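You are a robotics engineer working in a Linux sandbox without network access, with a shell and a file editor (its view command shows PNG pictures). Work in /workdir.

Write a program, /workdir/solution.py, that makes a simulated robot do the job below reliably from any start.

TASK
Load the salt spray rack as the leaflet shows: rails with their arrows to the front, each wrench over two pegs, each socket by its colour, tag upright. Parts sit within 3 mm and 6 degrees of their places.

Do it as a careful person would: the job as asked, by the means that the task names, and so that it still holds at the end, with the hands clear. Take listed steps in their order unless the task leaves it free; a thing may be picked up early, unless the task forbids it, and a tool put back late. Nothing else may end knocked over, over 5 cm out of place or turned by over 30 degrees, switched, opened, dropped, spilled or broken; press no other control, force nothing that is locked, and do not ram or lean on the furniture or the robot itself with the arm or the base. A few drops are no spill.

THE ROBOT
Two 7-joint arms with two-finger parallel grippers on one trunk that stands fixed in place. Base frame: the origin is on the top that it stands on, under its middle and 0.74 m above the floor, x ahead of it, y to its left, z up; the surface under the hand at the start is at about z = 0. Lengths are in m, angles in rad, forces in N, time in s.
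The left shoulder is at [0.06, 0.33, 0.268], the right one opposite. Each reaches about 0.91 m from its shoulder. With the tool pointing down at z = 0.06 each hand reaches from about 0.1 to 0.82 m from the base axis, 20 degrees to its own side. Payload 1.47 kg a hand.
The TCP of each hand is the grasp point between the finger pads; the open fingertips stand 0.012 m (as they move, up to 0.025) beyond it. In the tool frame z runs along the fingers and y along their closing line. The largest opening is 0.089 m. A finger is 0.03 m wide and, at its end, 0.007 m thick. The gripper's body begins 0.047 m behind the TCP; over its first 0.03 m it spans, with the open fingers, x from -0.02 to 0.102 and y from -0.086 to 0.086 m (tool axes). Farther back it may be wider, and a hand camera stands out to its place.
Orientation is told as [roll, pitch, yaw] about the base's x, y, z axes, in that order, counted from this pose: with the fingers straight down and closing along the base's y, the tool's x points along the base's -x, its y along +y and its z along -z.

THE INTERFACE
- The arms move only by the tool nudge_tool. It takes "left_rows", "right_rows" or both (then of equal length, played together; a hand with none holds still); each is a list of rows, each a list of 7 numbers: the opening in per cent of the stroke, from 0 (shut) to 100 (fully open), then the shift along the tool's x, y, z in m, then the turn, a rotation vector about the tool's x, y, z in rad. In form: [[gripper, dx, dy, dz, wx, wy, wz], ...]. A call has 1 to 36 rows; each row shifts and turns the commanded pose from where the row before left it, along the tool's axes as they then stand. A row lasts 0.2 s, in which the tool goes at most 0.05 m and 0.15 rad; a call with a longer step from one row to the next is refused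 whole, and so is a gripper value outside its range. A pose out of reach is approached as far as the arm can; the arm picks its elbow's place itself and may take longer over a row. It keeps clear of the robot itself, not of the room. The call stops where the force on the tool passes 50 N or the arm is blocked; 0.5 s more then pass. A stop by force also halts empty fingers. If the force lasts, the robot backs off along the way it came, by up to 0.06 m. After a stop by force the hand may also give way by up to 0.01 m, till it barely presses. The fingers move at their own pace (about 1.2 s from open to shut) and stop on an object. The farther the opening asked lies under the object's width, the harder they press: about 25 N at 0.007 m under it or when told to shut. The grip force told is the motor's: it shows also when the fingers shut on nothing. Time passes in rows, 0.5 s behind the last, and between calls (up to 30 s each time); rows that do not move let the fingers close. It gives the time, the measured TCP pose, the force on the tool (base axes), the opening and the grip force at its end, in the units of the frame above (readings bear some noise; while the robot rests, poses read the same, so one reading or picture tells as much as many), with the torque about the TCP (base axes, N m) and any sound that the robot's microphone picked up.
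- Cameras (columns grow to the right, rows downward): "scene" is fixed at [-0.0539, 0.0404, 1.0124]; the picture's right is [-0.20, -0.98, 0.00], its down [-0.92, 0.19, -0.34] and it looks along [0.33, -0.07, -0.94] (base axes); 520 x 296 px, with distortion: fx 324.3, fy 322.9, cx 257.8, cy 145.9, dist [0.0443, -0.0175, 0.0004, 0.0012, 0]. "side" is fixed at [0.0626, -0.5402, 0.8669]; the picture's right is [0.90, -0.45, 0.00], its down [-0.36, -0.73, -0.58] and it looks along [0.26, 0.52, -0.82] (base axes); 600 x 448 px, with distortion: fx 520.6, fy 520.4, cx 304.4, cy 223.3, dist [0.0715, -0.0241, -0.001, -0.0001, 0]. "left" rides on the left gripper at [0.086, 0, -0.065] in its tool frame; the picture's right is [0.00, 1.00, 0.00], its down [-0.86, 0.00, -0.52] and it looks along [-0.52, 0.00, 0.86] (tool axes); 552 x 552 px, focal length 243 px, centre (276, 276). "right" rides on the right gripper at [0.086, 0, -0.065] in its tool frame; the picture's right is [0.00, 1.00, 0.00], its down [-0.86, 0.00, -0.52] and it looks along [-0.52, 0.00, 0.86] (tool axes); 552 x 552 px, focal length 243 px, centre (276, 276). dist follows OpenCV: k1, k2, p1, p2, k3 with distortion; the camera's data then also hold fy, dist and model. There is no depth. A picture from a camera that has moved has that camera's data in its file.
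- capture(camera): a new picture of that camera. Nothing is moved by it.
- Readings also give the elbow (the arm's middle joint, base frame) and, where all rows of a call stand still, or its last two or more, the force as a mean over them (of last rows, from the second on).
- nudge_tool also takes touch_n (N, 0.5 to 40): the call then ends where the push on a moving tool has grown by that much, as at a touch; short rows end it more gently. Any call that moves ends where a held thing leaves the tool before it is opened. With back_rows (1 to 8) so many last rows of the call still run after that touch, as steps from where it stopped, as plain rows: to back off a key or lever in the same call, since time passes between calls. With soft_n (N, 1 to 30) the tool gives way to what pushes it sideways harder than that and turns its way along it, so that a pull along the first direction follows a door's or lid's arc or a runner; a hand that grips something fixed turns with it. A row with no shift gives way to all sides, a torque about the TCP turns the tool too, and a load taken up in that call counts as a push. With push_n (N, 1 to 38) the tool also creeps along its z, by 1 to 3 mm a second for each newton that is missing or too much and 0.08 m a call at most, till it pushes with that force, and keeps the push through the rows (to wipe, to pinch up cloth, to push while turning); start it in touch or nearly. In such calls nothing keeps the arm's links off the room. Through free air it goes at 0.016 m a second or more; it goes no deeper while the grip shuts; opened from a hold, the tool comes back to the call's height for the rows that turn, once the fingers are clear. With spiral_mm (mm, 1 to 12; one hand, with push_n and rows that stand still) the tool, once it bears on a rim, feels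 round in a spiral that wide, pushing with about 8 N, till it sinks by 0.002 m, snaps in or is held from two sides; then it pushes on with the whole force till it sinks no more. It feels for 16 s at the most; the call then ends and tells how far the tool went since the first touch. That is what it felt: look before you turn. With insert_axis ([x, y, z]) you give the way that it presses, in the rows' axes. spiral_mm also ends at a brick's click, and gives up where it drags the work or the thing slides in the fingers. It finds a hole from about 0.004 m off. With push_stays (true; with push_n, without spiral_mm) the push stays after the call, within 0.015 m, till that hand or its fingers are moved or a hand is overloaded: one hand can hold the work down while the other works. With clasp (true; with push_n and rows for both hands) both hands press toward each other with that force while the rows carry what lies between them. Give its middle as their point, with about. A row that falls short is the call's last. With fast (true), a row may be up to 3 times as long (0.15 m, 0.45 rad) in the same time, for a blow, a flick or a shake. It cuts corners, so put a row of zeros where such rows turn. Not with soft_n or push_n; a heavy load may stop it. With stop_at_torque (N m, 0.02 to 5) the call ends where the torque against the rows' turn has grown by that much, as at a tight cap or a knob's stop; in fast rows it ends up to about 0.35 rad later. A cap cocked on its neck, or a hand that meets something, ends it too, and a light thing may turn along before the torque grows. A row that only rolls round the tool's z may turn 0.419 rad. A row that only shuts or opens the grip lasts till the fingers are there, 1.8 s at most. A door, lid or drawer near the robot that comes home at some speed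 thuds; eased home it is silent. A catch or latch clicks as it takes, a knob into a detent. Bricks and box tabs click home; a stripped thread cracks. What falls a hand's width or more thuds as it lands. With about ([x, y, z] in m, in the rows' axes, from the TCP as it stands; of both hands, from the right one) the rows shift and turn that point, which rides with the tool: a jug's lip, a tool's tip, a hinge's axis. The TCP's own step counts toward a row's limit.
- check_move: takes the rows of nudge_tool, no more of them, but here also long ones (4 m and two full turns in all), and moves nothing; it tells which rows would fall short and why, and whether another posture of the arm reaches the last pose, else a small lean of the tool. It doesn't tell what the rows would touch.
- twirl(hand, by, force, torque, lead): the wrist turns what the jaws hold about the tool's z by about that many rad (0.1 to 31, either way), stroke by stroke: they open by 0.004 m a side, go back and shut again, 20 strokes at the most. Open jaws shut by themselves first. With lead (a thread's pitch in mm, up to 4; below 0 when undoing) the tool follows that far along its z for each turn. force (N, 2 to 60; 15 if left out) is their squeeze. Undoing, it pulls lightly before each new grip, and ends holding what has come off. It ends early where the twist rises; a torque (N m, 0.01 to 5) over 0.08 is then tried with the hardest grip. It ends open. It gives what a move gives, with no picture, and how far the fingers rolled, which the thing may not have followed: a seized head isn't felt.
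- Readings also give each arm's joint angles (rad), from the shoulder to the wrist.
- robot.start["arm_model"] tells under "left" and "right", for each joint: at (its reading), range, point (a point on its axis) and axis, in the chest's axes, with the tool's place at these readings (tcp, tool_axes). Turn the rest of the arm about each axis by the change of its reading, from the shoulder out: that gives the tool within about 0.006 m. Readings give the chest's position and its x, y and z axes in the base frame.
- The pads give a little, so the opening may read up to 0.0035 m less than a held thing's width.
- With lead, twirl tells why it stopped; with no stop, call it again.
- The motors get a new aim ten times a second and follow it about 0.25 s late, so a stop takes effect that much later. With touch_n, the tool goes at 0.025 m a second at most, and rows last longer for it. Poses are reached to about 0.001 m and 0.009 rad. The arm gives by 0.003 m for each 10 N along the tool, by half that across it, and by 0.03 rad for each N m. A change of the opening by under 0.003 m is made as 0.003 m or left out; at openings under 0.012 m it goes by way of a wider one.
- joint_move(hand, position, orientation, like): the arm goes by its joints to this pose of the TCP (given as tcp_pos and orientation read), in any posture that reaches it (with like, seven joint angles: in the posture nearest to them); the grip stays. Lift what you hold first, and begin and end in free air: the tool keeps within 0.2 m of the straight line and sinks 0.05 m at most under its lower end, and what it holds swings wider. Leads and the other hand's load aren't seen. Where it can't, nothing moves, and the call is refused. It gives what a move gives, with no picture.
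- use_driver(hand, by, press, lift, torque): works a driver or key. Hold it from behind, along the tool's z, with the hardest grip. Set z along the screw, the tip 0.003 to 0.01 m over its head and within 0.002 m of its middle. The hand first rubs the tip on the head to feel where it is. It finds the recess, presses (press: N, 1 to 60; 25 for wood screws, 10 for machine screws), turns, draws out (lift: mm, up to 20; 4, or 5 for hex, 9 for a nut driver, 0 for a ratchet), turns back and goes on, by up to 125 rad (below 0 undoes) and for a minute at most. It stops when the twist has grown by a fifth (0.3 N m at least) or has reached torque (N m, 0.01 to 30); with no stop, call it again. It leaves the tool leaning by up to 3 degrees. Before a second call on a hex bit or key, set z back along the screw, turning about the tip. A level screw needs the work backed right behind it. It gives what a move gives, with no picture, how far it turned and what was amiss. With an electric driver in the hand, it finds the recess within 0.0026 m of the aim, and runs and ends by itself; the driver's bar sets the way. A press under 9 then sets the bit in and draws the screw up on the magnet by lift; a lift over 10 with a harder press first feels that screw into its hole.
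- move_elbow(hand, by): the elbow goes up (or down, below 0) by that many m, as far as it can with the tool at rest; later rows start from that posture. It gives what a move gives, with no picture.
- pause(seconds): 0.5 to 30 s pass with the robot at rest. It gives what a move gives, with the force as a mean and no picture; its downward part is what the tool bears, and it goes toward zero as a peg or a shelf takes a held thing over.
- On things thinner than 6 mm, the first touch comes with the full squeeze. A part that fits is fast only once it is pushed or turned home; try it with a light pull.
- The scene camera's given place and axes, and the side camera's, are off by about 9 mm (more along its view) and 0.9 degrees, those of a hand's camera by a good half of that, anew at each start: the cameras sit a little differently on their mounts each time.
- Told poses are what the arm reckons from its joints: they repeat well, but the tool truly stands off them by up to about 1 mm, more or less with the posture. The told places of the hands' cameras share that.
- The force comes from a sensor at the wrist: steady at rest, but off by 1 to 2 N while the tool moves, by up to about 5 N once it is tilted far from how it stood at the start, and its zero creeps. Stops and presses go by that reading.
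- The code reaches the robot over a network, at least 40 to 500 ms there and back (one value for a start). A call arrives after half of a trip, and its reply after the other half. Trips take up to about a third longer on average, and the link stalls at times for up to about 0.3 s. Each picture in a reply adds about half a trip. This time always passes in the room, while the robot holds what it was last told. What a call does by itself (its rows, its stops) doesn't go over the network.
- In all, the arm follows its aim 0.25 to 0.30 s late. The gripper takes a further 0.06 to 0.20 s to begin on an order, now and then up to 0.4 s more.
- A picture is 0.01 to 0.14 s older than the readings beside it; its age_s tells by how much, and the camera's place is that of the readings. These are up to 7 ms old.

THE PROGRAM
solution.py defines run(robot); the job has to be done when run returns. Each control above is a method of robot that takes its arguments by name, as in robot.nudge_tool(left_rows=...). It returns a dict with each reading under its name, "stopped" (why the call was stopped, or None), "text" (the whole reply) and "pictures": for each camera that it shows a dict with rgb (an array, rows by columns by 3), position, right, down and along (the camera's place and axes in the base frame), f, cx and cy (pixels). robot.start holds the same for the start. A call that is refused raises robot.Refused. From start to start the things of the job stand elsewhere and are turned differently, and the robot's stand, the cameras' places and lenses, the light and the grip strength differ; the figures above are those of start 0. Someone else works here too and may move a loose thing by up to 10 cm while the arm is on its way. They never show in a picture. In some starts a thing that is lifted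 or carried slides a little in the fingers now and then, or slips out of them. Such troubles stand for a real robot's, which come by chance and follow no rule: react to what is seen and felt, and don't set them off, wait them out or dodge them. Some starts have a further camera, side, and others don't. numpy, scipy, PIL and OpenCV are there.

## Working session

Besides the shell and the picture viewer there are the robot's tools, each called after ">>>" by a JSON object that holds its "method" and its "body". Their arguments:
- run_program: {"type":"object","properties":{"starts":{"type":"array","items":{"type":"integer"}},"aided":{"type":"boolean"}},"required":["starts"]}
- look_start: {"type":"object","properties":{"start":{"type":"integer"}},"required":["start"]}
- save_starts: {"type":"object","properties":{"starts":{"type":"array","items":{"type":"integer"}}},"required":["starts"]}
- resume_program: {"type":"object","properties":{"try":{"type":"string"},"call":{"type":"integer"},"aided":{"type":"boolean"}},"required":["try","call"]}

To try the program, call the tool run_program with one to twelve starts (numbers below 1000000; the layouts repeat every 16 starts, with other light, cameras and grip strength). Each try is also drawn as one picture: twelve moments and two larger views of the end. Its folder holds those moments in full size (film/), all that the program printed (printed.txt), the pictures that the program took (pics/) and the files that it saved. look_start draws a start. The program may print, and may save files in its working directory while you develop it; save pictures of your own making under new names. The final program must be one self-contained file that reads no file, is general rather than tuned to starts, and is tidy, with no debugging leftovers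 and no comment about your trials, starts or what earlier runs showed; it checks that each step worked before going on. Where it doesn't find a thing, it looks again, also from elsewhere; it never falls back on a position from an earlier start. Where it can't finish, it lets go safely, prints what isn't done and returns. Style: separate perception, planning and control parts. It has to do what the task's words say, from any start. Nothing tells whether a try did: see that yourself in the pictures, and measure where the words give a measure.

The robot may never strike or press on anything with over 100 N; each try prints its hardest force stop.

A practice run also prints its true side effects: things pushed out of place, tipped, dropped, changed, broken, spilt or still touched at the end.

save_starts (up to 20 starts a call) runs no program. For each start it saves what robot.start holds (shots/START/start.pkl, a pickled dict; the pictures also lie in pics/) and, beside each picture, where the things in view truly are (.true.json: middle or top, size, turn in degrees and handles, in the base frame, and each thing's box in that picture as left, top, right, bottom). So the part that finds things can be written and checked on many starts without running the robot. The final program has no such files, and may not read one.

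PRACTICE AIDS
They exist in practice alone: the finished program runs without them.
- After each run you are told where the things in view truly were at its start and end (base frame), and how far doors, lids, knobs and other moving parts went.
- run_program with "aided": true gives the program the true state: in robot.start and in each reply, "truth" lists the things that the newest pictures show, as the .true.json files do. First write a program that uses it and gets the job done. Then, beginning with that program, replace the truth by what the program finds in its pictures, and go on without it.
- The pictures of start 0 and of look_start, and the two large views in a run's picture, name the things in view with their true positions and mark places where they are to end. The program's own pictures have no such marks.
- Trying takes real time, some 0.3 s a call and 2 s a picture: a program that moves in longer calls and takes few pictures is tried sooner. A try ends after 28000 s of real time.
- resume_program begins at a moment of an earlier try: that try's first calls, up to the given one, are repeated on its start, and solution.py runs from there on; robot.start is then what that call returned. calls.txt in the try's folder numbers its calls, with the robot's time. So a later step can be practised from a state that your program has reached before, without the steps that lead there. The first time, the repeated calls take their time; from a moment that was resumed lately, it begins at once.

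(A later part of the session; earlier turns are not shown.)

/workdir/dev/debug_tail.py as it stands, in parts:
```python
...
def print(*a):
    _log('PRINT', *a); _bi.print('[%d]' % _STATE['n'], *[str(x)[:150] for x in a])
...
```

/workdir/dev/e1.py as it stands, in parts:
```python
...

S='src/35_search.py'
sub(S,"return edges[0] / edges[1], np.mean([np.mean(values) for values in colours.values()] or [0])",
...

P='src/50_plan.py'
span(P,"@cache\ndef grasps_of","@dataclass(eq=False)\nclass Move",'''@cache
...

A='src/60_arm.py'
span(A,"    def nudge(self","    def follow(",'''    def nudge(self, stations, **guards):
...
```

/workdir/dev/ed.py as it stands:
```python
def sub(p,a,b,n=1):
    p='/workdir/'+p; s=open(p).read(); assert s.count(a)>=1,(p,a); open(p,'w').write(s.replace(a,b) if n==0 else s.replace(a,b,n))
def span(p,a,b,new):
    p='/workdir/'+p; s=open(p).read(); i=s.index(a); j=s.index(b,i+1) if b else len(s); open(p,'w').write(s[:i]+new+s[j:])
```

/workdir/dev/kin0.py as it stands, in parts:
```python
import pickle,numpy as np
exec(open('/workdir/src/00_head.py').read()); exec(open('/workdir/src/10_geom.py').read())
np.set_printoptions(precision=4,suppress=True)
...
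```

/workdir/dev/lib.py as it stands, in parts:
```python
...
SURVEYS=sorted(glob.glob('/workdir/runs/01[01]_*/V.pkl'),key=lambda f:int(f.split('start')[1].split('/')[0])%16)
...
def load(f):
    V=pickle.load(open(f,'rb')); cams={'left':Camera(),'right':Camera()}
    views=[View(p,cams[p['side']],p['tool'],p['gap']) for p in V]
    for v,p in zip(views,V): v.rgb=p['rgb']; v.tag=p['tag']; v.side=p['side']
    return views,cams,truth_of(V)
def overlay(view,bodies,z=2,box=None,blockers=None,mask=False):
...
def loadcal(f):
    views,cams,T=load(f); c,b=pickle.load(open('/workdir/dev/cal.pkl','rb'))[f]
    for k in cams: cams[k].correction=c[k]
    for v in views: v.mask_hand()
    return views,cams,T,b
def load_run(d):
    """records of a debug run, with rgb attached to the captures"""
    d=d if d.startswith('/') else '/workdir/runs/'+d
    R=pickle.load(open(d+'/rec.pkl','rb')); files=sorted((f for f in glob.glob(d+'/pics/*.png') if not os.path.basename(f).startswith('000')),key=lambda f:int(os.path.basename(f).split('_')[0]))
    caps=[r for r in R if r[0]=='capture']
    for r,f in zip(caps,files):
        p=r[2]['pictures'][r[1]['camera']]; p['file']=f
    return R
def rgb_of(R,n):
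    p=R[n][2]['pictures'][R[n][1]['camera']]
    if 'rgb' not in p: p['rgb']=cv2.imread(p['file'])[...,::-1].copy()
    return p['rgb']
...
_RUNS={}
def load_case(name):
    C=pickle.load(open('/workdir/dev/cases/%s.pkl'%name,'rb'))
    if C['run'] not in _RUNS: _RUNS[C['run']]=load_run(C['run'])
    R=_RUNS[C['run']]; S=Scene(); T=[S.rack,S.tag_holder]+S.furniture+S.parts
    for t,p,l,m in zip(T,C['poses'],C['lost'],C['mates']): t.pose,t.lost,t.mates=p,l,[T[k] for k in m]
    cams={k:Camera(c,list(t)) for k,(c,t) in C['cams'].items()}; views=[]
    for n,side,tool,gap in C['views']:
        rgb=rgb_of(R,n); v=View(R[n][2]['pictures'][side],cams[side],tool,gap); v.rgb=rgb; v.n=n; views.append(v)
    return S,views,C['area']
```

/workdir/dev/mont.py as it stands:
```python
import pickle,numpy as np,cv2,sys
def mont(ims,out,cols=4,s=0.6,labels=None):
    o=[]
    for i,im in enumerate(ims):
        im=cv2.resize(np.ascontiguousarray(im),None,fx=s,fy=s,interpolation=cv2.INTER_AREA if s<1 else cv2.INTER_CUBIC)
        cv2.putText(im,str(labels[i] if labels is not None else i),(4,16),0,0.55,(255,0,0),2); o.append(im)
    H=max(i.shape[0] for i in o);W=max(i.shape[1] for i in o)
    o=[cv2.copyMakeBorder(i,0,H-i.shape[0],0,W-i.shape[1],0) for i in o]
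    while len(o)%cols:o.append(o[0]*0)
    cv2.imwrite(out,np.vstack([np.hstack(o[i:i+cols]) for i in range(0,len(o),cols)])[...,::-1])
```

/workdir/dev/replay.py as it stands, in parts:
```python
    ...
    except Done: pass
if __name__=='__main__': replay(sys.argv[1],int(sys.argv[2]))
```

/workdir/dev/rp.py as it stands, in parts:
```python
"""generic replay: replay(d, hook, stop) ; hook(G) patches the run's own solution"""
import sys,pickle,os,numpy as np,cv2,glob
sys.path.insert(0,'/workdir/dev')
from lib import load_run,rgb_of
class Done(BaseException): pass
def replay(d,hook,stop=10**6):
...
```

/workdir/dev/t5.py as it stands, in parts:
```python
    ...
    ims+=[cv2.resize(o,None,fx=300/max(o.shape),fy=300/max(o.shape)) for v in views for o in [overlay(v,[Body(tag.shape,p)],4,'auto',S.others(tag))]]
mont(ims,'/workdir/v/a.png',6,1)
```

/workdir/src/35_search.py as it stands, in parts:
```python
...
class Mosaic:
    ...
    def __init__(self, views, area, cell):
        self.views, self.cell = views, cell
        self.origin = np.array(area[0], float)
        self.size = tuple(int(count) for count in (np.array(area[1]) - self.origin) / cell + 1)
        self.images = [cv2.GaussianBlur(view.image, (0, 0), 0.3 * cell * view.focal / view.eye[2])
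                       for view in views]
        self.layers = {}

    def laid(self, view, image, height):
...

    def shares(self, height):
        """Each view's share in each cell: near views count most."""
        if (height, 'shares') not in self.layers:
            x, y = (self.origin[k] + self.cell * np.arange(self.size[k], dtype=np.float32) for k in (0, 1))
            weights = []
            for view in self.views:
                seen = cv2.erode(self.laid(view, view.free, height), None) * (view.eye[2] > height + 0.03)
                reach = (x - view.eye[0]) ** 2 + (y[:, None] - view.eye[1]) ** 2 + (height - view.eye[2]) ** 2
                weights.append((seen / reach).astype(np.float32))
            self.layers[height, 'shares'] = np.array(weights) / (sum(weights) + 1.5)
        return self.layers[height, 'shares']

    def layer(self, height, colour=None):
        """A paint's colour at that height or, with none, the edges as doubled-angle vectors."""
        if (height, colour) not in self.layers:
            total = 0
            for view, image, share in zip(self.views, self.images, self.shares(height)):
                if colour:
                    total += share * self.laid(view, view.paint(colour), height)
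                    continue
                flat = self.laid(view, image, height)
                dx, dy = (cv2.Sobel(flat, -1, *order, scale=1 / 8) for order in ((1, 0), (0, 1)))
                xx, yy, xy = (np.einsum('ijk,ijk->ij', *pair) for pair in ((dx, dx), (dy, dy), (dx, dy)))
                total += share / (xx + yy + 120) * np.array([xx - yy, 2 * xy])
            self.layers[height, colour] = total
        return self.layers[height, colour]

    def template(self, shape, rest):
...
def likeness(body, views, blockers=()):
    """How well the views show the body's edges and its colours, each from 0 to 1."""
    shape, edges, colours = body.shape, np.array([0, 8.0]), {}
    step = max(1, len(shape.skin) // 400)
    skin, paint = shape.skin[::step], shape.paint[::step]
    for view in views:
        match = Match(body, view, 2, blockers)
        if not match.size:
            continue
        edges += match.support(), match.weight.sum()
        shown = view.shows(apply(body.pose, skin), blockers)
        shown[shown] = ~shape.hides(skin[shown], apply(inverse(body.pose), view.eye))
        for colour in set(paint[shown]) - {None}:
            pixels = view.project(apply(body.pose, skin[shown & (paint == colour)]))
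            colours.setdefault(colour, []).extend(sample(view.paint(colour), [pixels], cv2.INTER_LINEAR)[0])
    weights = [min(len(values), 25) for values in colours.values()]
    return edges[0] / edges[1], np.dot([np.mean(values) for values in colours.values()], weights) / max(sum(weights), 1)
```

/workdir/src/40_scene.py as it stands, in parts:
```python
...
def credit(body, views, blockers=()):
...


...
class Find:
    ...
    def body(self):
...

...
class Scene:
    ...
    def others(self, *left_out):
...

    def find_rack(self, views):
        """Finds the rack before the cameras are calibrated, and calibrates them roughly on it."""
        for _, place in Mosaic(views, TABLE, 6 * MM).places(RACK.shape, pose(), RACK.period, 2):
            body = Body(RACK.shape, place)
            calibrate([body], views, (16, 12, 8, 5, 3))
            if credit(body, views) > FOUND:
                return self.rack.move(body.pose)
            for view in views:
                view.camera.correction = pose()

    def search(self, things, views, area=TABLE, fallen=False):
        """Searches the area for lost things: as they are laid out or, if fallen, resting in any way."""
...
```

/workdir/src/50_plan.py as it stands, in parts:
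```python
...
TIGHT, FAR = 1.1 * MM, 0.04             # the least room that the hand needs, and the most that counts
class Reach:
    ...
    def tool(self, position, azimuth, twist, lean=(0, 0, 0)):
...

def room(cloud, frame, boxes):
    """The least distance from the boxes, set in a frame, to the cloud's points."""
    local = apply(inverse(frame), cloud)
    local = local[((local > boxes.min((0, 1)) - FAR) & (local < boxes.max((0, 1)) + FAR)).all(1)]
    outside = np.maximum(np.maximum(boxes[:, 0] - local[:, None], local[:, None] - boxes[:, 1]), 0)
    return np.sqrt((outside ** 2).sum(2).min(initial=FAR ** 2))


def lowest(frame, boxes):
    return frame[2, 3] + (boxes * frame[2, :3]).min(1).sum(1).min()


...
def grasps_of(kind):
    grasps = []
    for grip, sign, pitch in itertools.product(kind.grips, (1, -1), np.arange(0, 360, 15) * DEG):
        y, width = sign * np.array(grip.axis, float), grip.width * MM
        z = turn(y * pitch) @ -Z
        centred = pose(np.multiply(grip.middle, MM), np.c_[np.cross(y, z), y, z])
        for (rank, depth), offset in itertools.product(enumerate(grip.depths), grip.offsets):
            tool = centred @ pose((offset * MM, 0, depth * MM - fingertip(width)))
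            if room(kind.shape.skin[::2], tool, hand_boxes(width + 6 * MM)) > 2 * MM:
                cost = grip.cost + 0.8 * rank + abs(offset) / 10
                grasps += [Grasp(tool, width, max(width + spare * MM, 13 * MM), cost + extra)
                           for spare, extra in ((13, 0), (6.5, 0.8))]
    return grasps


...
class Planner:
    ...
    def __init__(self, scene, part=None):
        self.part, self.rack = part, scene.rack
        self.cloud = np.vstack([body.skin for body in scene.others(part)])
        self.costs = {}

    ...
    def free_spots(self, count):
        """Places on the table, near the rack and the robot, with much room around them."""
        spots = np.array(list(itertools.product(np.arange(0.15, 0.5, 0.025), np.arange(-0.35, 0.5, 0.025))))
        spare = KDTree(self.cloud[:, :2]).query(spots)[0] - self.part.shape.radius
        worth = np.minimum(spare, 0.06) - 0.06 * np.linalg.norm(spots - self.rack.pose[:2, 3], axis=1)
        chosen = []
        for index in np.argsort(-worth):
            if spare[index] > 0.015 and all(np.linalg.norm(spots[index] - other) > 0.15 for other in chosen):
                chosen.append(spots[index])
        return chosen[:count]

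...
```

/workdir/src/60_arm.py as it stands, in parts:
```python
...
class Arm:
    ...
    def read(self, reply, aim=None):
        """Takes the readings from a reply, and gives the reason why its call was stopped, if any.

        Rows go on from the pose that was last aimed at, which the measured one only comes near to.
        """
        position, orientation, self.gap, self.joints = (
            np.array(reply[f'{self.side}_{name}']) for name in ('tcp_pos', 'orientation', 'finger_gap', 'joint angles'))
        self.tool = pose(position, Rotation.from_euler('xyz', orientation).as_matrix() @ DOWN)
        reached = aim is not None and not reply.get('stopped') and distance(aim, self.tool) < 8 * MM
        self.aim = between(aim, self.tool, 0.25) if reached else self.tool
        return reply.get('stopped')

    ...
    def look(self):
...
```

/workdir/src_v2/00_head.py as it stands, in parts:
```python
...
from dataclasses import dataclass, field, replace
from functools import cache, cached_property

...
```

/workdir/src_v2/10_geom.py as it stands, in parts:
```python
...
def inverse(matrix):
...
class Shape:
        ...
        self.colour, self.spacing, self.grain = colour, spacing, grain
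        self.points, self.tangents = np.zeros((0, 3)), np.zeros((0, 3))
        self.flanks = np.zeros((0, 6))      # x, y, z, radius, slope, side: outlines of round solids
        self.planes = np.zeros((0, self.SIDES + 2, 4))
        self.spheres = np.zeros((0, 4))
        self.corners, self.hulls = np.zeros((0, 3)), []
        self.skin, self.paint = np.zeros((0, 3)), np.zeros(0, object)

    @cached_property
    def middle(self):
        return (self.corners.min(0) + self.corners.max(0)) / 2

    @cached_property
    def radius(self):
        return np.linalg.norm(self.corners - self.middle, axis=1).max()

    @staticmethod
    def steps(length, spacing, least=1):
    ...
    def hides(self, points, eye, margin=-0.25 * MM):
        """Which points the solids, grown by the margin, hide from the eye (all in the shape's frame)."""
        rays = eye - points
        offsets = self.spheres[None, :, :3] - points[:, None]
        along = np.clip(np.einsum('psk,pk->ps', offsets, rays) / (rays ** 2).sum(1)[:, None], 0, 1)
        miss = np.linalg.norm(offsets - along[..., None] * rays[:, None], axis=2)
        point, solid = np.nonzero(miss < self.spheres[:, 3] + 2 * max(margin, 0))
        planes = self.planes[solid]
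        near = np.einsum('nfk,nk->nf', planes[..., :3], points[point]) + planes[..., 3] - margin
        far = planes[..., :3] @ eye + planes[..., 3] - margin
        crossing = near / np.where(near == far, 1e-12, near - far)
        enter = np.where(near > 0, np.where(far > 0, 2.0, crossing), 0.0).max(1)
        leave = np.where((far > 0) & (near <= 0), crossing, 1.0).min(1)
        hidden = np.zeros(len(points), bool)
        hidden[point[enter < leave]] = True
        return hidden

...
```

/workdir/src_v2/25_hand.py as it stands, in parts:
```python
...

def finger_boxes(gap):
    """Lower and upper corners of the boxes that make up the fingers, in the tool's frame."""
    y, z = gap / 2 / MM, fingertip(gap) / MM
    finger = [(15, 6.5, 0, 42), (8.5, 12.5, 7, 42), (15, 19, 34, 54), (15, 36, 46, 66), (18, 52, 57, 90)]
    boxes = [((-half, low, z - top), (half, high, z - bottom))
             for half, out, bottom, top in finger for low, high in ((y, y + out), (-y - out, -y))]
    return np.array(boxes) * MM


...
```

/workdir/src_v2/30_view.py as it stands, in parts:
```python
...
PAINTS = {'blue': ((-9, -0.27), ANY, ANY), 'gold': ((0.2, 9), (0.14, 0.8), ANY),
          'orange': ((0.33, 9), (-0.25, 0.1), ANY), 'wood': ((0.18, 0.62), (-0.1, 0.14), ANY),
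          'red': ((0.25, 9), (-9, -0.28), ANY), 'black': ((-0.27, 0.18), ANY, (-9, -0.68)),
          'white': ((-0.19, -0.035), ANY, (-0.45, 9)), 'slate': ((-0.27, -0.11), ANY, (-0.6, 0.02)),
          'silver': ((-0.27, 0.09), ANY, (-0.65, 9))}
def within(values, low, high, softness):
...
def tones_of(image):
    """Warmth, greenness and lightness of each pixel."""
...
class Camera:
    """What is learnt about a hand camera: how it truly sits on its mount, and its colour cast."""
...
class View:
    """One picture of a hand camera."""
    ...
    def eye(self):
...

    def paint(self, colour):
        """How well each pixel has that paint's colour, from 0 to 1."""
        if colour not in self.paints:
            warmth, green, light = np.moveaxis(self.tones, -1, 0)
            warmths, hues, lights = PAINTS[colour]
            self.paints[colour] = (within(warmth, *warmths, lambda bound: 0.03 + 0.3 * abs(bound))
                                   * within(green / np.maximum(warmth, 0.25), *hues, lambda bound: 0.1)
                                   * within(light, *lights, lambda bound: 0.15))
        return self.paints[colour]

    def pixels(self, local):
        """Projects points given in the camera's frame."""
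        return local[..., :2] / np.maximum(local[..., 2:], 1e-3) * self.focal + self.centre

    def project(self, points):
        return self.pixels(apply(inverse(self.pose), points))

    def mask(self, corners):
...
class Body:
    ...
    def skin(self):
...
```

>>> {"method": "run_program", "body": {"starts": [36,40,41,42,43,44,45,46,47,49]}}

```text
start 36: the simulator could not run this start; take another

start 40: the simulator could not run this start; take another

start 41: the program did not end by itself; ended at 64 s after 33 calls; force stops 0; side effects: none; picture: runs/015_start41/film.png
truly, at the start (base frame, m): rack base middle [0.265, -0.042, 0.017], turned -93.0 degrees; peg rail middle [0.384, 0.147, 0.018], turned -88.0 degrees; peg rail middle [0.399, 0.2, 0.018], turned -86.0 degrees; silver ring wrench middle [0.262, -0.318, 0.017], turned -3.0 degrees; silver test socket middle [0.099, 0.062, 0.019], turned -99.0 degrees; black ring wrench middle [0.267, -0.238, 0.017], turned -3.0 degrees; black test socket middle [0.282, 0.147, 0.019], turned -106.0 degrees; gold ring wrench middle [0.26, -0.358, 0.017], turned -3.0 degrees; gold test socket middle [0.188, 0.163, 0.019], turned -61.0 degrees; blue ring wrench middle [0.265, -0.278, 0.017], turned -3.0 degrees; blue test socket middle [0.29, 0.198, 0.019], turned 179.0 degrees; collector tube middle [0.322, 0.374, 0.038], turned 95.0 degrees; fog funnel middle [0.195, 0.292, 0.023], turned 133.0 degrees; batch tag middle [0.378, 0.302, 0.029], turned -82.0 degrees; leaflet middle [0.542, -0.112, 0.133], turned -92.0 degrees; immersion heater middle [0.403, -0.5, 0.08], turned -90.0 degrees
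truly, at the end (base frame, m): rack base middle [0.265, -0.042, 0.017], turned -93.0 degrees; peg rail middle [0.384, 0.147, 0.018], turned -88.0 degrees; peg rail middle [0.399, 0.2, 0.018], turned -86.0 degrees; silver ring wrench middle [0.262, -0.318, 0.017], turned -3.0 degrees; silver test socket middle [0.099, 0.062, 0.019], turned -99.0 degrees; black ring wrench middle [0.267, -0.238, 0.017], turned -3.0 degrees; black test socket middle [0.282, 0.147, 0.019], turned -106.0 degrees; gold ring wrench middle [0.26, -0.358, 0.017], turned -3.0 degrees; gold test socket middle [0.188, 0.163, 0.019], turned -61.0 degrees; blue ring wrench middle [0.265, -0.278, 0.017], turned -3.0 degrees; blue test socket middle [0.29, 0.198, 0.019], turned 179.0 degrees; collector tube middle [0.322, 0.374, 0.038], turned 95.0 degrees; fog funnel middle [0.195, 0.292, 0.023], turned 133.0 degrees; batch tag middle [0.378, 0.302, 0.029], turned -82.0 degrees; leaflet middle [0.542, -0.112, 0.133], turned -92.0 degrees; wrench rest middle [0.264, -0.298, 0.007], turned -93.0 degrees

start 42: the simulator could not run this start; take another

start 43: the simulator could not run this start; take another

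start 44: the program ran to its end; ended at 829 s after 333 calls; force stops 0; side effects: none; picture: runs/015_start44/film.png
truly, at the start (base frame, m): rack base middle [0.328, 0.0, 0.017], turned -89.0 degrees; peg rail middle [0.415, 0.201, 0.018], turned -91.0 degrees; peg rail middle [0.4, 0.24, 0.018], turned -90.0 degrees; silver ring wrench middle [0.298, -0.285, 0.017], turned -6.0 degrees; silver test socket middle [0.176, 0.199, 0.019], turned 168.0 degrees; black ring wrench middle [0.306, -0.205, 0.017], turned -6.0 degrees; black test socket middle [0.288, 0.188, 0.019], turned -16.0 degrees; gold ring wrench middle [0.295, -0.324, 0.017], turned -6.0 degrees; gold test socket middle [0.237, 0.208, 0.019], turned -101.0 degrees; blue ring wrench middle [0.302, -0.245, 0.017], turned -6.0 degrees; blue test socket middle [0.287, 0.242, 0.019], turned -89.0 degrees; collector tube middle [0.162, 0.267, 0.038], turned -178.0 degrees; fog funnel middle [0.565, 0.291, 0.023], turned -4.0 degrees; batch tag middle [0.4, 0.334, 0.029], turned -92.0 degrees; leaflet middle [0.607, -0.025, 0.133], turned -87.0 degrees; tag holder middle [0.4, 0.334, 0.009], turned -92.0 degrees
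truly, at the end (base frame, m): rack base middle [0.327, 0.0, 0.017], turned -89.0 degrees; peg rail middle [0.29, 0.075, 0.032], turned -105.0 degrees; peg rail middle [0.294, -0.075, 0.032], turned -73.0 degrees; silver ring wrench middle [0.24, -0.001, 0.041], turned -89.0 degrees; silver test socket middle [0.409, 0.115, 0.033], turned 145.0 degrees; black ring wrench middle [0.275, -0.001, 0.04], turned -89.0 degrees; black test socket middle [0.411, 0.066, 0.033], turned -30.0 degrees; gold ring wrench middle [0.309, 0.0, 0.04], turned -89.0 degrees; gold test socket middle [0.412, 0.018, 0.033], turned -85.0 degrees; blue ring wrench middle [0.344, 0.001, 0.04], turned -88.0 degrees; blue test socket middle [0.413, -0.029, 0.033], turned -81.0 degrees; collector tube middle [0.408, -0.096, 0.052], turned -146.0 degrees; fog funnel middle [0.409, -0.096, 0.096], turned -17.0 degrees; batch tag middle [0.345, 0.114, 0.037], turned -89.0 degrees; stem thermometer middle [0.287, -0.45, 0.069], turned -90.0 degrees; air pipe middle [0.345, -0.45, 0.077], turned -90.0 degrees
[333] The rack is loaded.

start 45: the simulator could not run this start; take another

start 46: the program did not end by itself; ended at 68 s after 33 calls; force stops 0; side effects: none; picture: runs/015_start46/film.png
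truly, at the start (base frame, m): rack base middle [0.301, -0.006, 0.017], turned -92.0 degrees; peg rail middle [0.438, 0.199, 0.018], turned -90.0 degrees; peg rail middle [0.4, 0.24, 0.018], turned -90.0 degrees; silver ring wrench middle [0.283, -0.288, 0.017], turned -6.0 degrees; silver test socket middle [0.12, 0.158, 0.019], turned -163.0 degrees; black ring wrench middle [0.292, -0.209, 0.017], turned -6.0 degrees; black test socket middle [0.274, 0.171, 0.019], turned -134.0 degrees; gold ring wrench middle [0.279, -0.328, 0.017], turned -6.0 degrees; gold test socket middle [0.224, 0.18, 0.019], turned -102.0 degrees; blue ring wrench middle [0.288, -0.249, 0.017], turned -6.0 degrees; blue test socket middle [0.229, 0.249, 0.019], turned -60.0 degrees; collector tube middle [0.581, 0.258, 0.038], turned 48.0 degrees; fog funnel middle [0.281, 0.433, 0.023], turned 88.0 degrees; batch tag middle [0.39, 0.325, 0.029], turned -92.0 degrees; leaflet middle [0.543, -0.058, 0.133], turned -91.0 degrees; tag holder middle [0.39, 0.325, 0.009], turned -92.0 degrees
truly, at the end (base frame, m): rack base middle [0.301, -0.006, 0.017], turned -92.0 degrees; peg rail middle [0.438, 0.199, 0.018], turned -90.0 degrees; peg rail middle [0.4, 0.24, 0.018], turned -90.0 degrees; silver ring wrench middle [0.283, -0.288, 0.017], turned -6.0 degrees; silver test socket middle [0.12, 0.158, 0.019], turned -163.0 degrees; black ring wrench middle [0.292, -0.209, 0.017], turned -6.0 degrees; black test socket middle [0.274, 0.171, 0.019], turned -134.0 degrees; gold ring wrench middle [0.279, -0.328, 0.017], turned -6.0 degrees; gold test socket middle [0.224, 0.18, 0.019], turned -102.0 degrees; blue ring wrench middle [0.288, -0.249, 0.017], turned -6.0 degrees; blue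 test socket middle [0.229, 0.249, 0.019], turned -60.0 degrees; collector tube middle [0.581, 0.258, 0.038], turned 48.0 degrees; fog funnel middle [0.281, 0.433, 0.023], turned 88.0 degrees; batch tag middle [0.39, 0.325, 0.029], turned -92.0 degrees; leaflet middle [0.543, -0.058, 0.133], turned -91.0 degrees; wrench rest middle [0.286, -0.268, 0.007], turned -96.0 degrees

start 47: the program ran to its end; ended at 750 s after 306 calls; force stops 0; side effects: none; picture: runs/015_start47/film.png
truly, at the start (base frame, m): rack base middle [0.36, 0.037, 0.017], turned 90.0 degrees; peg rail middle [0.401, 0.212, 0.018], turned -91.0 degrees; peg rail middle [0.402, 0.295, 0.018], turned -77.0 degrees; silver ring wrench middle [0.33, -0.228, 0.017], turned 6.0 degrees; silver test socket middle [0.225, 0.277, 0.019], turned -79.0 degrees; black ring wrench middle [0.321, -0.149, 0.017], turned 6.0 degrees; black test socket middle [0.284, 0.217, 0.019], turned -71.0 degrees; gold ring wrench middle [0.334, -0.268, 0.017], turned 6.0 degrees; gold test socket middle [0.226, 0.22, 0.019], turned -141.0 degrees; blue ring wrench middle [0.325, -0.189, 0.017], turned 6.0 degrees; blue test socket middle [0.291, 0.271, 0.019], turned -97.0 degrees; collector tube middle [0.441, 0.459, 0.038], turned 67.0 degrees; fog funnel middle [0.089, 0.095, 0.023], turned 162.0 degrees; batch tag middle [0.41, 0.382, 0.029], turned -101.0 degrees; leaflet middle [0.596, 0.052, 0.133], turned -91.0 degrees; tag holder middle [0.41, 0.382, 0.009], turned -101.0 degrees
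truly, at the end (base frame, m): rack base middle [0.36, 0.037, 0.017], turned 90.0 degrees; peg rail middle [0.395, -0.038, 0.032], turned 74.0 degrees; peg rail middle [0.395, 0.112, 0.032], turned 106.0 degrees; silver ring wrench middle [0.447, 0.037, 0.041], turned 90.0 degrees; silver test socket middle [0.275, -0.075, 0.033], turned -96.0 degrees; black ring wrench middle [0.413, 0.036, 0.04], turned 90.0 degrees; black test socket middle [0.275, -0.027, 0.033], turned -87.0 degrees; gold ring wrench middle [0.378, 0.037, 0.04], turned 90.0 degrees; gold test socket middle [0.274, 0.021, 0.033], turned -148.0 degrees; blue ring wrench middle [0.343, 0.036, 0.04], turned 90.0 degrees; blue test socket middle [0.275, 0.068, 0.033], turned -83.0 degrees; collector tube middle [0.282, 0.135, 0.052], turned 81.0 degrees; fog funnel middle [0.282, 0.135, 0.096], turned 163.0 degrees; batch tag middle [0.34, -0.076, 0.037], turned -90.0 degrees; stem thermometer middle [0.287, -0.4, 0.069], turned -90.0 degrees; air pipe middle [0.345, -0.4, 0.077], turned -90.0 degrees
[306] The rack is loaded.

start 49: the simulator could not run this start; take another
```

```bash
cd /workdir; ls runs | grep 015; for d in runs/015_start41 runs/015_start46; do ls $d; cat $d/printed.txt | tail -5; tail -2 $d/calls.txt; done; free -m; nproc; cat /sys/fs/cgroup/memory.max /sys/fs/cgroup/memory.peak 2>/dev/null; cat /sys/fs/cgroup/memory.events 2>/dev/null; df -h /workdir | tail -1; du -sh runs; tail -1 runs/015_start44/log.txt
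```

```text
015_start36
015_start40
015_start41
015_start42
015_start43
015_start44
015_start45
015_start46
015_start47
015_start49
calls.txt
film
film.png
pics
printed.txt
solution.py
32 63.4 s nudge_tool
33 63.5 s capture
calls.txt
film
film.png
pics
printed.txt
solution.py
32 67.8 s nudge_tool
33 68.0 s capture
               total        used        free      shared  buff/cache   available
Mem:            3984         344        3654          13         206        3640
Swap:              0           0           0
2
/dev/vda        252G  2.6G   79G   4% /
1.1G	runs
[333 828.5] cpu 188
```

```bash
cd /workdir/dev && cat > a.py <<'E'
from rp import *
import resource,time
def hook(G):
    for cls,name in ((G['Scene'],'find_rack'),(G['Scene'],'search'),(G['Job'],'plan')):
        def mk(f,name):
            def g(*a,**k):
                t=time.time(); r=f(*a,**k); print(name,G['Rob'].n,'%.0fs'%(time.time()-t),resource.getrusage(0).ru_maxrss//1024,'MB',flush=True); return r
            return g
        setattr(cls,name,mk(getattr(cls,name),name))
replay(sys.argv[1],hook,int(sys.argv[2]))
E
OMP_NUM_THREADS=1 python3 a.py 015_start44 50
```

```text
find_rack 16 2s 213 MB
search 33 8s 597 MB
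search 33 19s 726 MB
plan 33 4s 726 MB
search 45 9s 726 MB
plan 45 5s 726 MB
```

```bash
cd /workdir && grep -hE "search|feel|STOPPED|CHECK|PRINT" runs/015_start4[47]/log.txt | cut -c1-200 | grep -v "^\[33 "; grep -E "^\[3[4-9] " runs/015_start44/log.txt | cut -c1-160; cd dev; cat > a.py <<'E'
from rp import *
import cProfile,pstats
pr=cProfile.Profile()
def hook(G): pr.enable()
replay(sys.argv[1],hook,int(sys.argv[2])); pr.disable()
pstats.Stats(pr).sort_stats('cumtime').print_stats(45)
E
OMP_NUM_THREADS=1 python3 a.py 015_start47 1000 | grep -E "sol:|cv2|built-in|method" | cut -c1-120 | head -44
```

```text
[45 108.5] search [('tag', ([400, 334, 28], [0.01, -0.0, 1.0], 'R', np.float64(0.61)))]
[56 161.4] search [('tag', ([400, 334, 28], [-0.0, -0.0, 1.0], 'R', np.float64(0.56)))]
[199 514.0]    feel [-2.    1.1  -7.   -1.34 -0.14 -0.42]
[240 603.2] STOPPED nudge_tool stopped in row 3 (left hand): it sank and bears again, or is held from two sides; the commanded pose is now the measured one [('left_wrist_force', [0.3, 0.1, 0.2]), ('le
[240 603.2]    feel [ -1.3    3.6  -20.7   -0.91  -0.48  -0.11]
[261 663.8]    feel [ -0.4    3.4  -21.    -0.16  -0.29   0.81]
[302 752.5] STOPPED nudge_tool stopped in row 3 (left hand): it sank and bears again, or is held from two sides; the commanded pose is now the measured one [('left_wrist_force', [-0.1, 0.1, 0.5]), ('l
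[302 752.5]    feel [  0.9   -0.3  -13.9    0.05   0.57   0.03]
[333 828.5] PRINT The rack is loaded.
[215 527.7] STOPPED nudge_tool stopped in row 3 (left hand): it sank and bears again, or is held from two sides; the commanded pose is now the measured one [('left_wrist_force', [1.0, 1.1, 0.6]), ('le
[215 527.7]    feel [ -1.8    1.2  -17.3   -0.53  -1.02   0.24]
[306 749.4] PRINT The rack is loaded.
[35 80.6] straighten right [-0.23 -0.61  0.74  2.06  0.4   1.56 -2.23] [ 0.81 -0.4   0.    2.08  0.    1.46 -1.83]
[38 85.7]    match rail 0.55 3 [-0.09  1.33  0.84 -0.25  0.09 -0.16]
[38 85.7]    match rail 0.55 3 [-0.05  0.15  0.37 -0.18  0.13 -0.07]
[38 85.7]    match rail 0.43 3 [ 0.    0.38  0.63 -0.23  0.16 -0.1 ]
[38 85.7]    match silver socket 0.41 3 [-0.8   0.06  0.19  0.17 -0.02 -0.31]
[38 85.7]    match silver socket 0.41 5 [-0.79  0.09  0.2   0.17 -0.01 -0.28]
[38 85.7]    match tag 0.22 3 [ 0.19  0.6  -0.94 -0.23  0.05  0.17]
[38 85.7]    match tag 0.22 5 [ 0.19  0.6  -0.93 -0.23  0.05  0.19]
        1    0.000    0.000   98.411   98.411 sol:1877(run)
        1    0.000    0.000   98.411   98.411 sol:1813(run)
  547/326    0.012    0.000   93.141    0.286 sol:1854(g)
        1    0.000    0.000   53.078   53.078 sol:1795(load)
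       13    0.001    0.000   49.376    3.798 sol:1760(do)
        1    0.000    0.000   45.279   45.279 sol:1577(begin)
        2    0.001    0.001   38.946   19.473 sol:1086(search)
       13    0.002    0.000   37.236    2.864 sol:1646(approach)
       16    0.006    0.000   33.790    2.112 sol:998(finds)
       26    0.000    0.000   33.161    1.275 sol:1624(plan)
       26    0.003    0.000   33.161    1.275 sol:1404(next_move)
       27    0.002    0.000   33.101    1.226 sol:1359(plan)
       27    0.281    0.010   33.091    1.226 sol:1311(best_move)
      279    0.009    0.000   28.876    0.103 sol:993(match)
    13021    1.157    0.000   26.358    0.002 sol:701(__init__)
    42973   12.593    0.000   24.988    0.001 sol:1228(room)
     6355    0.352    0.000   22.835    0.004 sol:1297(cost)
      387    0.164    0.000   22.038    0.057 sol:774(fit)
       17    2.349    0.138   20.148    1.185 sol:880(places)
   908799   13.899    0.000   13.899    0.000 {method 'reduce' of 'numpy.ufunc' objects}
      480    0.326    0.001   12.722    0.027 sol:906(likeness)
    15228    1.150    0.000   10.553    0.001 sol:645(shows)
    30683    5.762    0.000   10.174    0.000 sol:217(hides)
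      352    0.007    0.000    9.883    0.028 sol:938(credit)
       17    0.028    0.002    9.556    0.562 sol:863(template)
       94    0.001    0.000    9.522    0.101 sol:1114(check)
     2210    0.777    0.000    9.488    0.004 sol:848(layer)
       12    0.437    0.036    9.306    0.775 sol:1248(grasps_of)
     7517    1.930    0.000    7.346    0.001 sol:655(crossings)
       13    0.001    0.000    6.938    0.534 sol:1723(put)
       40    0.001    0.000    6.511    0.163 sol:1123(check_rack)
   229185    0.202    0.000    6.279    0.000 {method 'sum' of 'numpy.ndarray' objects}
       13    0.001    0.000    6.054    0.466 sol:1700(line_up)
       34    0.001    0.000    6.033    0.177 sol:1029(read_features)
     3154    0.165    0.000    5.114    0.002 sol:830(laid)
    12365    0.551    0.000    4.926    0.000 sol:1203(strain)
   276483    4.694    0.000    4.789    0.000 sol:52(apply)
    30068    0.746    0.000    4.138    0.000 sol:660(<genexpr>)
     1362    1.318    0.001    3.721    0.003 sol:748(settle)
    16798    0.407    0.000    3.700    0.000 sol:1192(posture)
        1    0.000    0.000    3.679    3.679 sol:1784(inspect)
```

```bash
cd /workdir && cat > dev/e3.py <<'E'
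from ed import *
P='src/50_plan.py'
span(P,"def room(","def lowest(",'''def cloud_of(points):
    return np.ascontiguousarray(points.T, np.float32)


def room(cloud, frame, boxes):
    """The least distance from the boxes, set in a frame, to the points in the cloud's columns."""
    frame, boxes = np.float32(inverse(frame)), np.float32(boxes)[..., None]
    local = frame[:3, :3] @ cloud + frame[:3, 3:]
    local = local.compress(((local > boxes.min((0, 1)) - FAR) & (local < boxes.max((0, 1)) + FAR)).all(0), axis=1)
    outside = np.maximum(np.maximum(boxes[:, 0] - local, local - boxes[:, 1]), 0)
    return float(np.einsum('bkp,bkp->bp', outside, outside).min(initial=FAR ** 2)) ** 0.5


''')
sub(P,"    grasps = []\n","    grasps, skin = [], cloud_of(kind.shape.skin[::2])\n")
sub(P,"room(kind.shape.skin[::2], tool","room(skin, tool")
sub(P,"self.cloud = np.vstack([body.skin for body in scene.others(part)])","self.cloud = cloud_of(np.vstack([body.skin for body in scene.others(part)]))")
sub(P,"KDTree(self.cloud[:, :2])","KDTree(self.cloud[:2].T)")
H='src/25_hand.py'
sub(H,"def finger_boxes(gap):","@lru_cache\ndef finger_boxes(gap):")
sub('src/00_head.py',"cache, cached_property","cache, cached_property, lru_cache")
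sub('src/60_arm.py',"""        position, orientation, self.gap, self.joints = (
            np.array(reply[f'{self.side}_{name}']) for name in""","""        position, orientation, self.gap, self.joints = (
            reply[f'{self.side}_{name}'] for name in""")
V='src/30_view.py'
span(V,"    @cached_property\n    def tones","    def pixels(",'''    def paint(self, colour):
        """How well each pixel has that paint's colour, from 0 to 255.

        Tones count from the table's, which is the warmest of the large dull surfaces.
        """
        if colour not in self.paints:
            tint = np.median(self.camera.tints, axis=0)
            table = np.abs(self.dull[:, 0] - tint[0]) < 0.04
            lightness = np.median(self.dull[table, 2]) if table.sum() > 500 else np.log(185)
            warmth, green, light = np.moveaxis(tones_of(self.image) - np.float32([*tint, lightness]), -1, 0)
            warmths, hues, lights = PAINTS[colour]
            self.paints[colour] = np.uint8(255 * within(warmth, *warmths, lambda bound: 0.03 + 0.3 * abs(bound))
                                           * within(green / np.maximum(warmth, 0.25), *hues, lambda bound: 0.1)
                                           * within(light, *lights, lambda bound: 0.15))
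        return self.paints[colour]

''')
S='src/35_search.py'
sub(S,"""self.images = [cv2.GaussianBlur(view.image, (0, 0), 0.3 * cell * view.focal / view.eye[2])
                       for view in views]""","""self.images = [np.uint8(cv2.GaussianBlur(view.image, (0, 0), 0.3 * cell * view.focal / view.eye[2]) + 0.5)
                       for view in views]""")
sub(S,'''"""Each view's share in each cell: near views count most."""''','''"""Each view's share in each cell, out of 255: near views count most."""''')
sub(S,"= np.array(weights) / (sum(weights) + 1.5)","= np.uint8(np.array(weights) * (255 / (sum(weights) + 1.5)))")
span(S,"            total = 0\n","        return self.layers[height, colour]",'''            total = 0
            for view, image, share in zip(self.views, self.images, self.shares(height)):
                share = np.float32(share) / 255
                if colour:
                    total += share / 255 * self.laid(view, view.paint(colour), height)
                    continue
                flat = self.laid(view, image, height)
                dx, dy = (cv2.Sobel(flat, cv2.CV_32F, *order, scale=1 / 8) for order in ((1, 0), (0, 1)))
                xx, yy, xy = (cv2.transform(a * b, np.ones((1, 3))) for a, b in ((dx, dx), (dy, dy), (dx, dy)))
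                total += share / (xx + yy + 120) * np.array([xx - yy, 2 * xy])
            self.layers[height, colour] = total
''')
sub(S,"[pixels], cv2.INTER_LINEAR)[0])","[pixels], cv2.INTER_LINEAR)[0] / 255)")
G='src/10_geom.py'
span(G,"        rays = eye - points\n","        hidden = np.zeros",'''        rays, centres = eye - points, eye - self.spheres[:, :3]
        lengths, reaches = np.einsum('pk,pk->p', rays, rays)[:, None], rays @ centres.T
        along = np.clip(reaches / lengths, 0, 1)
        misses = np.einsum('sk,sk->s', centres, centres) - 2 * along * reaches + along ** 2 * lengths
        point, solid = np.nonzero(misses < (self.spheres[:, 3] + 2 * max(margin, 0)) ** 2)
        near = (self.planes[solid, :, :3] @ points[point, :, None])[..., 0].T + self.planes[solid, :, 3].T - margin
        far = (self.planes @ np.r_[eye, 1])[solid].T - margin
        crossing = near / np.where(near == far, 1e-12, near - far)
        enter = np.where(near > 0, np.where(far > 0, 2.0, crossing), 0.0).max(0)
        leave = np.where((far > 0) & (near <= 0), crossing, 1.0).min(0)
''')
E
cd dev && python3 e3.py && export OMP_NUM_THREADS=1 && cat > a.py <<'E'
from lib import *
import cProfile,pstats,resource
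pr=cProfile.Profile(); pr.enable()
views,cams,T,bp=loadcal(SURVEYS[3]); S=Scene(); S.rack.pose=bp; S.rack.lost=False
S.search(S.furniture,views); S.search(S.parts,views); pr.disable()
print([round(credit(p,views,S.others(p)),2) for p in S.parts+S.furniture],resource.getrusage(0).ru_maxrss//1024)
pstats.Stats(pr).sort_stats('tottime').print_stats(14)
E
python3 a.py | cut -c1-150 | tail -24; python3 pl.py 0 | head -1
```

```text
[np.float64(0.75), np.float64(0.75), np.float64(0.66), np.float64(0.65), np.float64(0.62), np.float64(0.59), np.float64(0.54), np.float64(0.63), np.fl
         4791959 function calls (4791901 primitive calls) in 29.881 seconds

   Ordered by: internal time
   List reduced from 286 to 14 due to restriction <14>

   ncalls  tottime  percall  cumtime  percall filename:lineno(function)
   136400    5.078    0.000    5.078    0.000 {scaleAdd}
     3052    2.673    0.001    2.673    0.001 {warpPerspective}
    14639    2.583    0.000    3.735    0.000 /workdir/src/10_geom.py:196(hides)
   186545    1.668    0.000    1.668    0.000 {method 'reduce' of 'numpy.ufunc' objects}
    16781    1.579    0.000    1.579    0.000 {remap}
       16    1.459    0.091   13.672    0.854 /workdir/src/35_search.py:69(places)
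     4923    1.030    0.000    3.754    0.001 /workdir/src/30_view.py:117(crossings)
     2080    0.840    0.000    6.879    0.003 /workdir/src/35_search.py:36(layer)
     9702    0.637    0.000   11.890    0.001 /workdir/src/30_view.py:163(__init__)
    22512    0.619    0.000    0.918    0.000 /workdir/src/30_view.py:187(pull)
    92702    0.604    0.000    0.623    0.000 /workdir/src/10_geom.py:31(apply)
      140    0.542    0.004    0.759    0.005 /workdir/src/30_view.py:22(tones_of)
     9718    0.503    0.000    1.742    0.000 /workdir/src/10_geom.py:186(edges_from)


0 6s sis R c2.0 l15 g13 r10/14 tw1.4/0.2 h0.13/0.14 40 0.3
```

```bash
cd /workdir/dev && export OMP_NUM_THREADS=1 && cat > a.py <<'E'
from lib import *
import resource
rss=lambda:resource.getrusage(0).ru_maxrss//1024
print(rss()); views,cams,T,bp=loadcal(SURVEYS[3]); S=Scene(); S.rack.pose=bp; S.rack.lost=False; print(rss())
S.search(S.furniture,views); print(rss()); S.search(S.parts,views); print(rss())
E
python3 a.py; grep -E "^\[(19[0-9]|20[0-9]|23[0-9]|24[0-2]|25[0-9]|26[0-4]) " ../runs/015_start44/log.txt | grep -E "socket|hold|feel|lower" | cut -c1-135
```

```text
82
168
295
368
[191 479.3]    match silver socket 0.50 2 [ 0.17  0.6  -0.04  0.04 -0.   -0.93]
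[191 479.3] picked silver socket gap 23.8 [  6.77  -0.61  42.1  169.79 -41.82 -22.61]
[195 487.2]    hold True [-0.99  0.36 -0.19 -0.   -0.36  0.07] 0.61
[197 491.6]    hold True [ 0.    0.01  0.   -0.   -0.    0.05] 0.56
[198 496.4]    lower left 5.7
[199 514.0]    feel [-2.    1.1  -7.   -1.34 -0.14 -0.42]
[203 520.4]    match silver socket 0.58 3 [-0.47  0.66  0.04  0.01 -0.11 -2.7 ]
[203 520.4] let go silver socket [-0.67 -0.46  0.03  0.11 -0.07 57.3 ]
[203 520.4] plan black socket 1 final cost 0.36 gap 38 lean 0/1 tw -0.3/-0.4 [0.288, 0.189, 0.042]
[206 526.5]    match black socket 0.56 3 [-0.53  0.35 -0.44  0.03 -0.01  0.41]
[206 526.5]    match black socket 0.56 3 [-0.12  0.16 -0.35 -0.02 -0.04  0.17]
[206 526.5]    match black socket 0.55 3 [ -0.12   0.14  -0.35  -0.05  -0.02 -12.05]
[206 526.5]    match black socket 0.47 3 [ 0.09 -0.07 -0.17  0.19  0.22 -3.27]
[206 526.5]    match black socket 0.57 3 [-0.11  0.13 -0.33  0.01 -0.06 10.31]
[206 526.5] plan black socket 1 final cost 0.29 gap 38 lean 0/1 tw -0.3/-0.4 [0.288, 0.189, 0.042]
[208 531.5]    match black socket 0.60 3 [-0.29  0.54 -0.15 -0.06 -0.14  4.1 ]
[232 581.7]    match gold socket 0.58 2 [ 0.28  1.11  0.06 -0.05 -0.02  1.28]
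[232 581.7] picked gold socket gap 23.8 [   6.43   -0.58   42.42   37.63 -160.72   -5.38]
[236 589.2]    hold True [ 0.   -0.39  0.    0.   -0.   -0.06] 0.61
[238 593.6]    hold True [-0.    0.84 -0.   -0.    0.    0.04] 0.60
[239 597.0]    lower left 19.3
[240 603.2]    feel [ -1.3    3.6  -20.7   -0.91  -0.48  -0.11]
[253 628.9]    match blue socket 0.55 2 [-0.38  1.19  0.07 -0.02 -0.02  1.05]
[253 628.9] picked blue socket gap 23.8 [  6.23  -0.37  42.59 168.17 -46.13 -23.17]
[257 636.6]    hold True [-0.01 -0.38 -0.01  0.    0.    0.  ] 0.64
[259 641.1]    hold True [-0.    0.38 -0.   -0.    0.    0.01] 0.59
[260 645.0]    lower left 18.3
[261 663.8]    feel [ -0.4    3.4  -21.    -0.16  -0.29   0.81]
```

```bash
cd /workdir/dev && export OMP_NUM_THREADS=1 && cat > ov.py <<'E'
"""ov.py run n1 n2 ... : overlays of the scene's belief just after these captures were processed"""
from rp import *
import lib
def grab(d,ns):
    out={}
    def hook(G):
        J=[]; init=G['Job'].__init__
        def i2(s,r): init(s,r); J.append(s)
        G['Job'].__init__=i2; look=G['Arm'].look; last=[]
        def l2(s): v=look(s); v.n=G['Rob'].n; v.rgb=rgb_of(G['R'],v.n); last[:]=[v]; return v
        G['Arm'].look=l2
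        f=G['_Robot'].__getattr__
        def ga(s,name):
            if last and last[0].n in ns and last[0].n not in out:
                v=last[0]; S=J[0].scene; T=[S.rack,S.tag_holder]+S.furniture+S.parts; h=J[0].hold
                out[v.n]=dict(side=J[0].arm.side,tool=v.tool,gap=v.gap,corr=v.camera.correction,tints=list(v.camera.tints),poses=[t.pose for t in T],lost=[t.lost for t in T],hold=h and (T.index(h.part),h.pose))
            return f(s,name)
        G['_Robot'].__getattr__=ga
    replay(d,hook,max(ns)+1); return out
def state(d,n):
    C=pickle.load(open('/workdir/dev/cases/st_%s_%d.pkl'%(d,n),'rb'))
    if d not in lib._RUNS: lib._RUNS[d]=load_run(d)
    R=lib._RUNS[d]; S=lib.Scene(); T=[S.rack,S.tag_holder]+S.furniture+S.parts
    for t,p,l in zip(T,C['poses'],C['lost']): t.pose,t.lost=p,l
    rgb=rgb_of(R,n); v=lib.View(R[n][2]['pictures'][C['side']],lib.Camera(C['corr'],C['tints']),C['tool'],C['gap']); v.rgb=rgb
    if C['hold']: T[C['hold'][0]].pose=v.tool@C['hold'][1]
    return S,v
def ensure(d,ns):
    need=[n for n in ns if not os.path.exists('/workdir/dev/cases/st_%s_%d.pkl'%(d,n))]
    if need:
        for n,c in grab(d,need).items(): pickle.dump(c,open('/workdir/dev/cases/st_%s_%d.pkl'%(d,n),'wb'))
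if __name__=='__main__':
    d=sys.argv[1]; ns=list(map(int,sys.argv[2:])); ensure(d,ns); box=eval(os.environ.get('BOX','(216,200,336,350)')); z=int(os.environ.get('Z',4))
    lib.mont([lib.overlay(v,S.others()[1:],z,box) for n in ns for S,v in [state(d,n)]],'/workdir/v/a.png',int(os.environ.get('COLS',3)),1,ns)
E
python3 ov.py 015_start44 226 228 232 236 238 259
```

```text
Traceback (most recent call last):
  File "/workdir/dev/ov.py", line 34, in <module>
    lib.mont([lib.overlay(v,S.others()[1:],z,box) for n in ns for S,v in [state(d,n)]],'/workdir/v/a.png',int(os.environ.get('COLS',3)),1,ns)
                                                                          ~~~~~^^^^^
  File "/workdir/dev/ov.py", line 25, in state
    rgb=rgb_of(R,n); v=lib.View(R[n][2]['pictures'][C['side']],lib.Camera(C['corr'],C['tints']),C['tool'],C['gap']); v.rgb=rgb
                       ~~~~~~~~^^^^^^^^^^^^^^^^^^^^^^^^^^^^^^^^^^^^^^^^^^^^^^^^^^^^^^^^^^^^^^^^^^^^^^^^^^^^^^^^^^^^
  File "/workdir/src/30_view.py", line 44, in __init__
    self.mask_hand()
    ~~~~~~~~~~~~~~^^
  File "/workdir/src/30_view.py", line 95, in mask_hand
    for box in (*finger_boxes(self.gap), *PALM):
                 ~~~~~~~~~~~~^^^^^^^^^^
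TypeError: unhashable type: 'numpy.ndarray'
```

View /workdir/v/a.png

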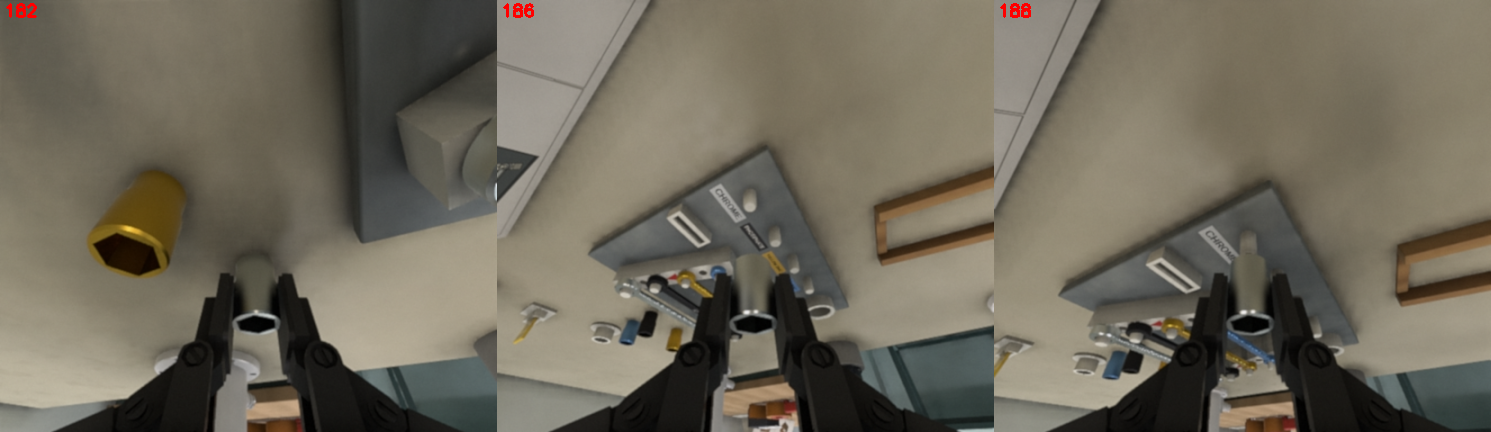

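```bash
cd /workdir/dev && export OMP_NUM_THREADS=1 && sed -i "s/C\['tool'\],C\['gap'\])/C['tool'],float(C['gap']))/" ov.py && sed -i "s/cams\[side\],tool,gap)/cams[side],tool,float(gap))/" lib.py && python3 ov.py 015_start44 226 228 232 236 238 259
```

```text
(no output)
```

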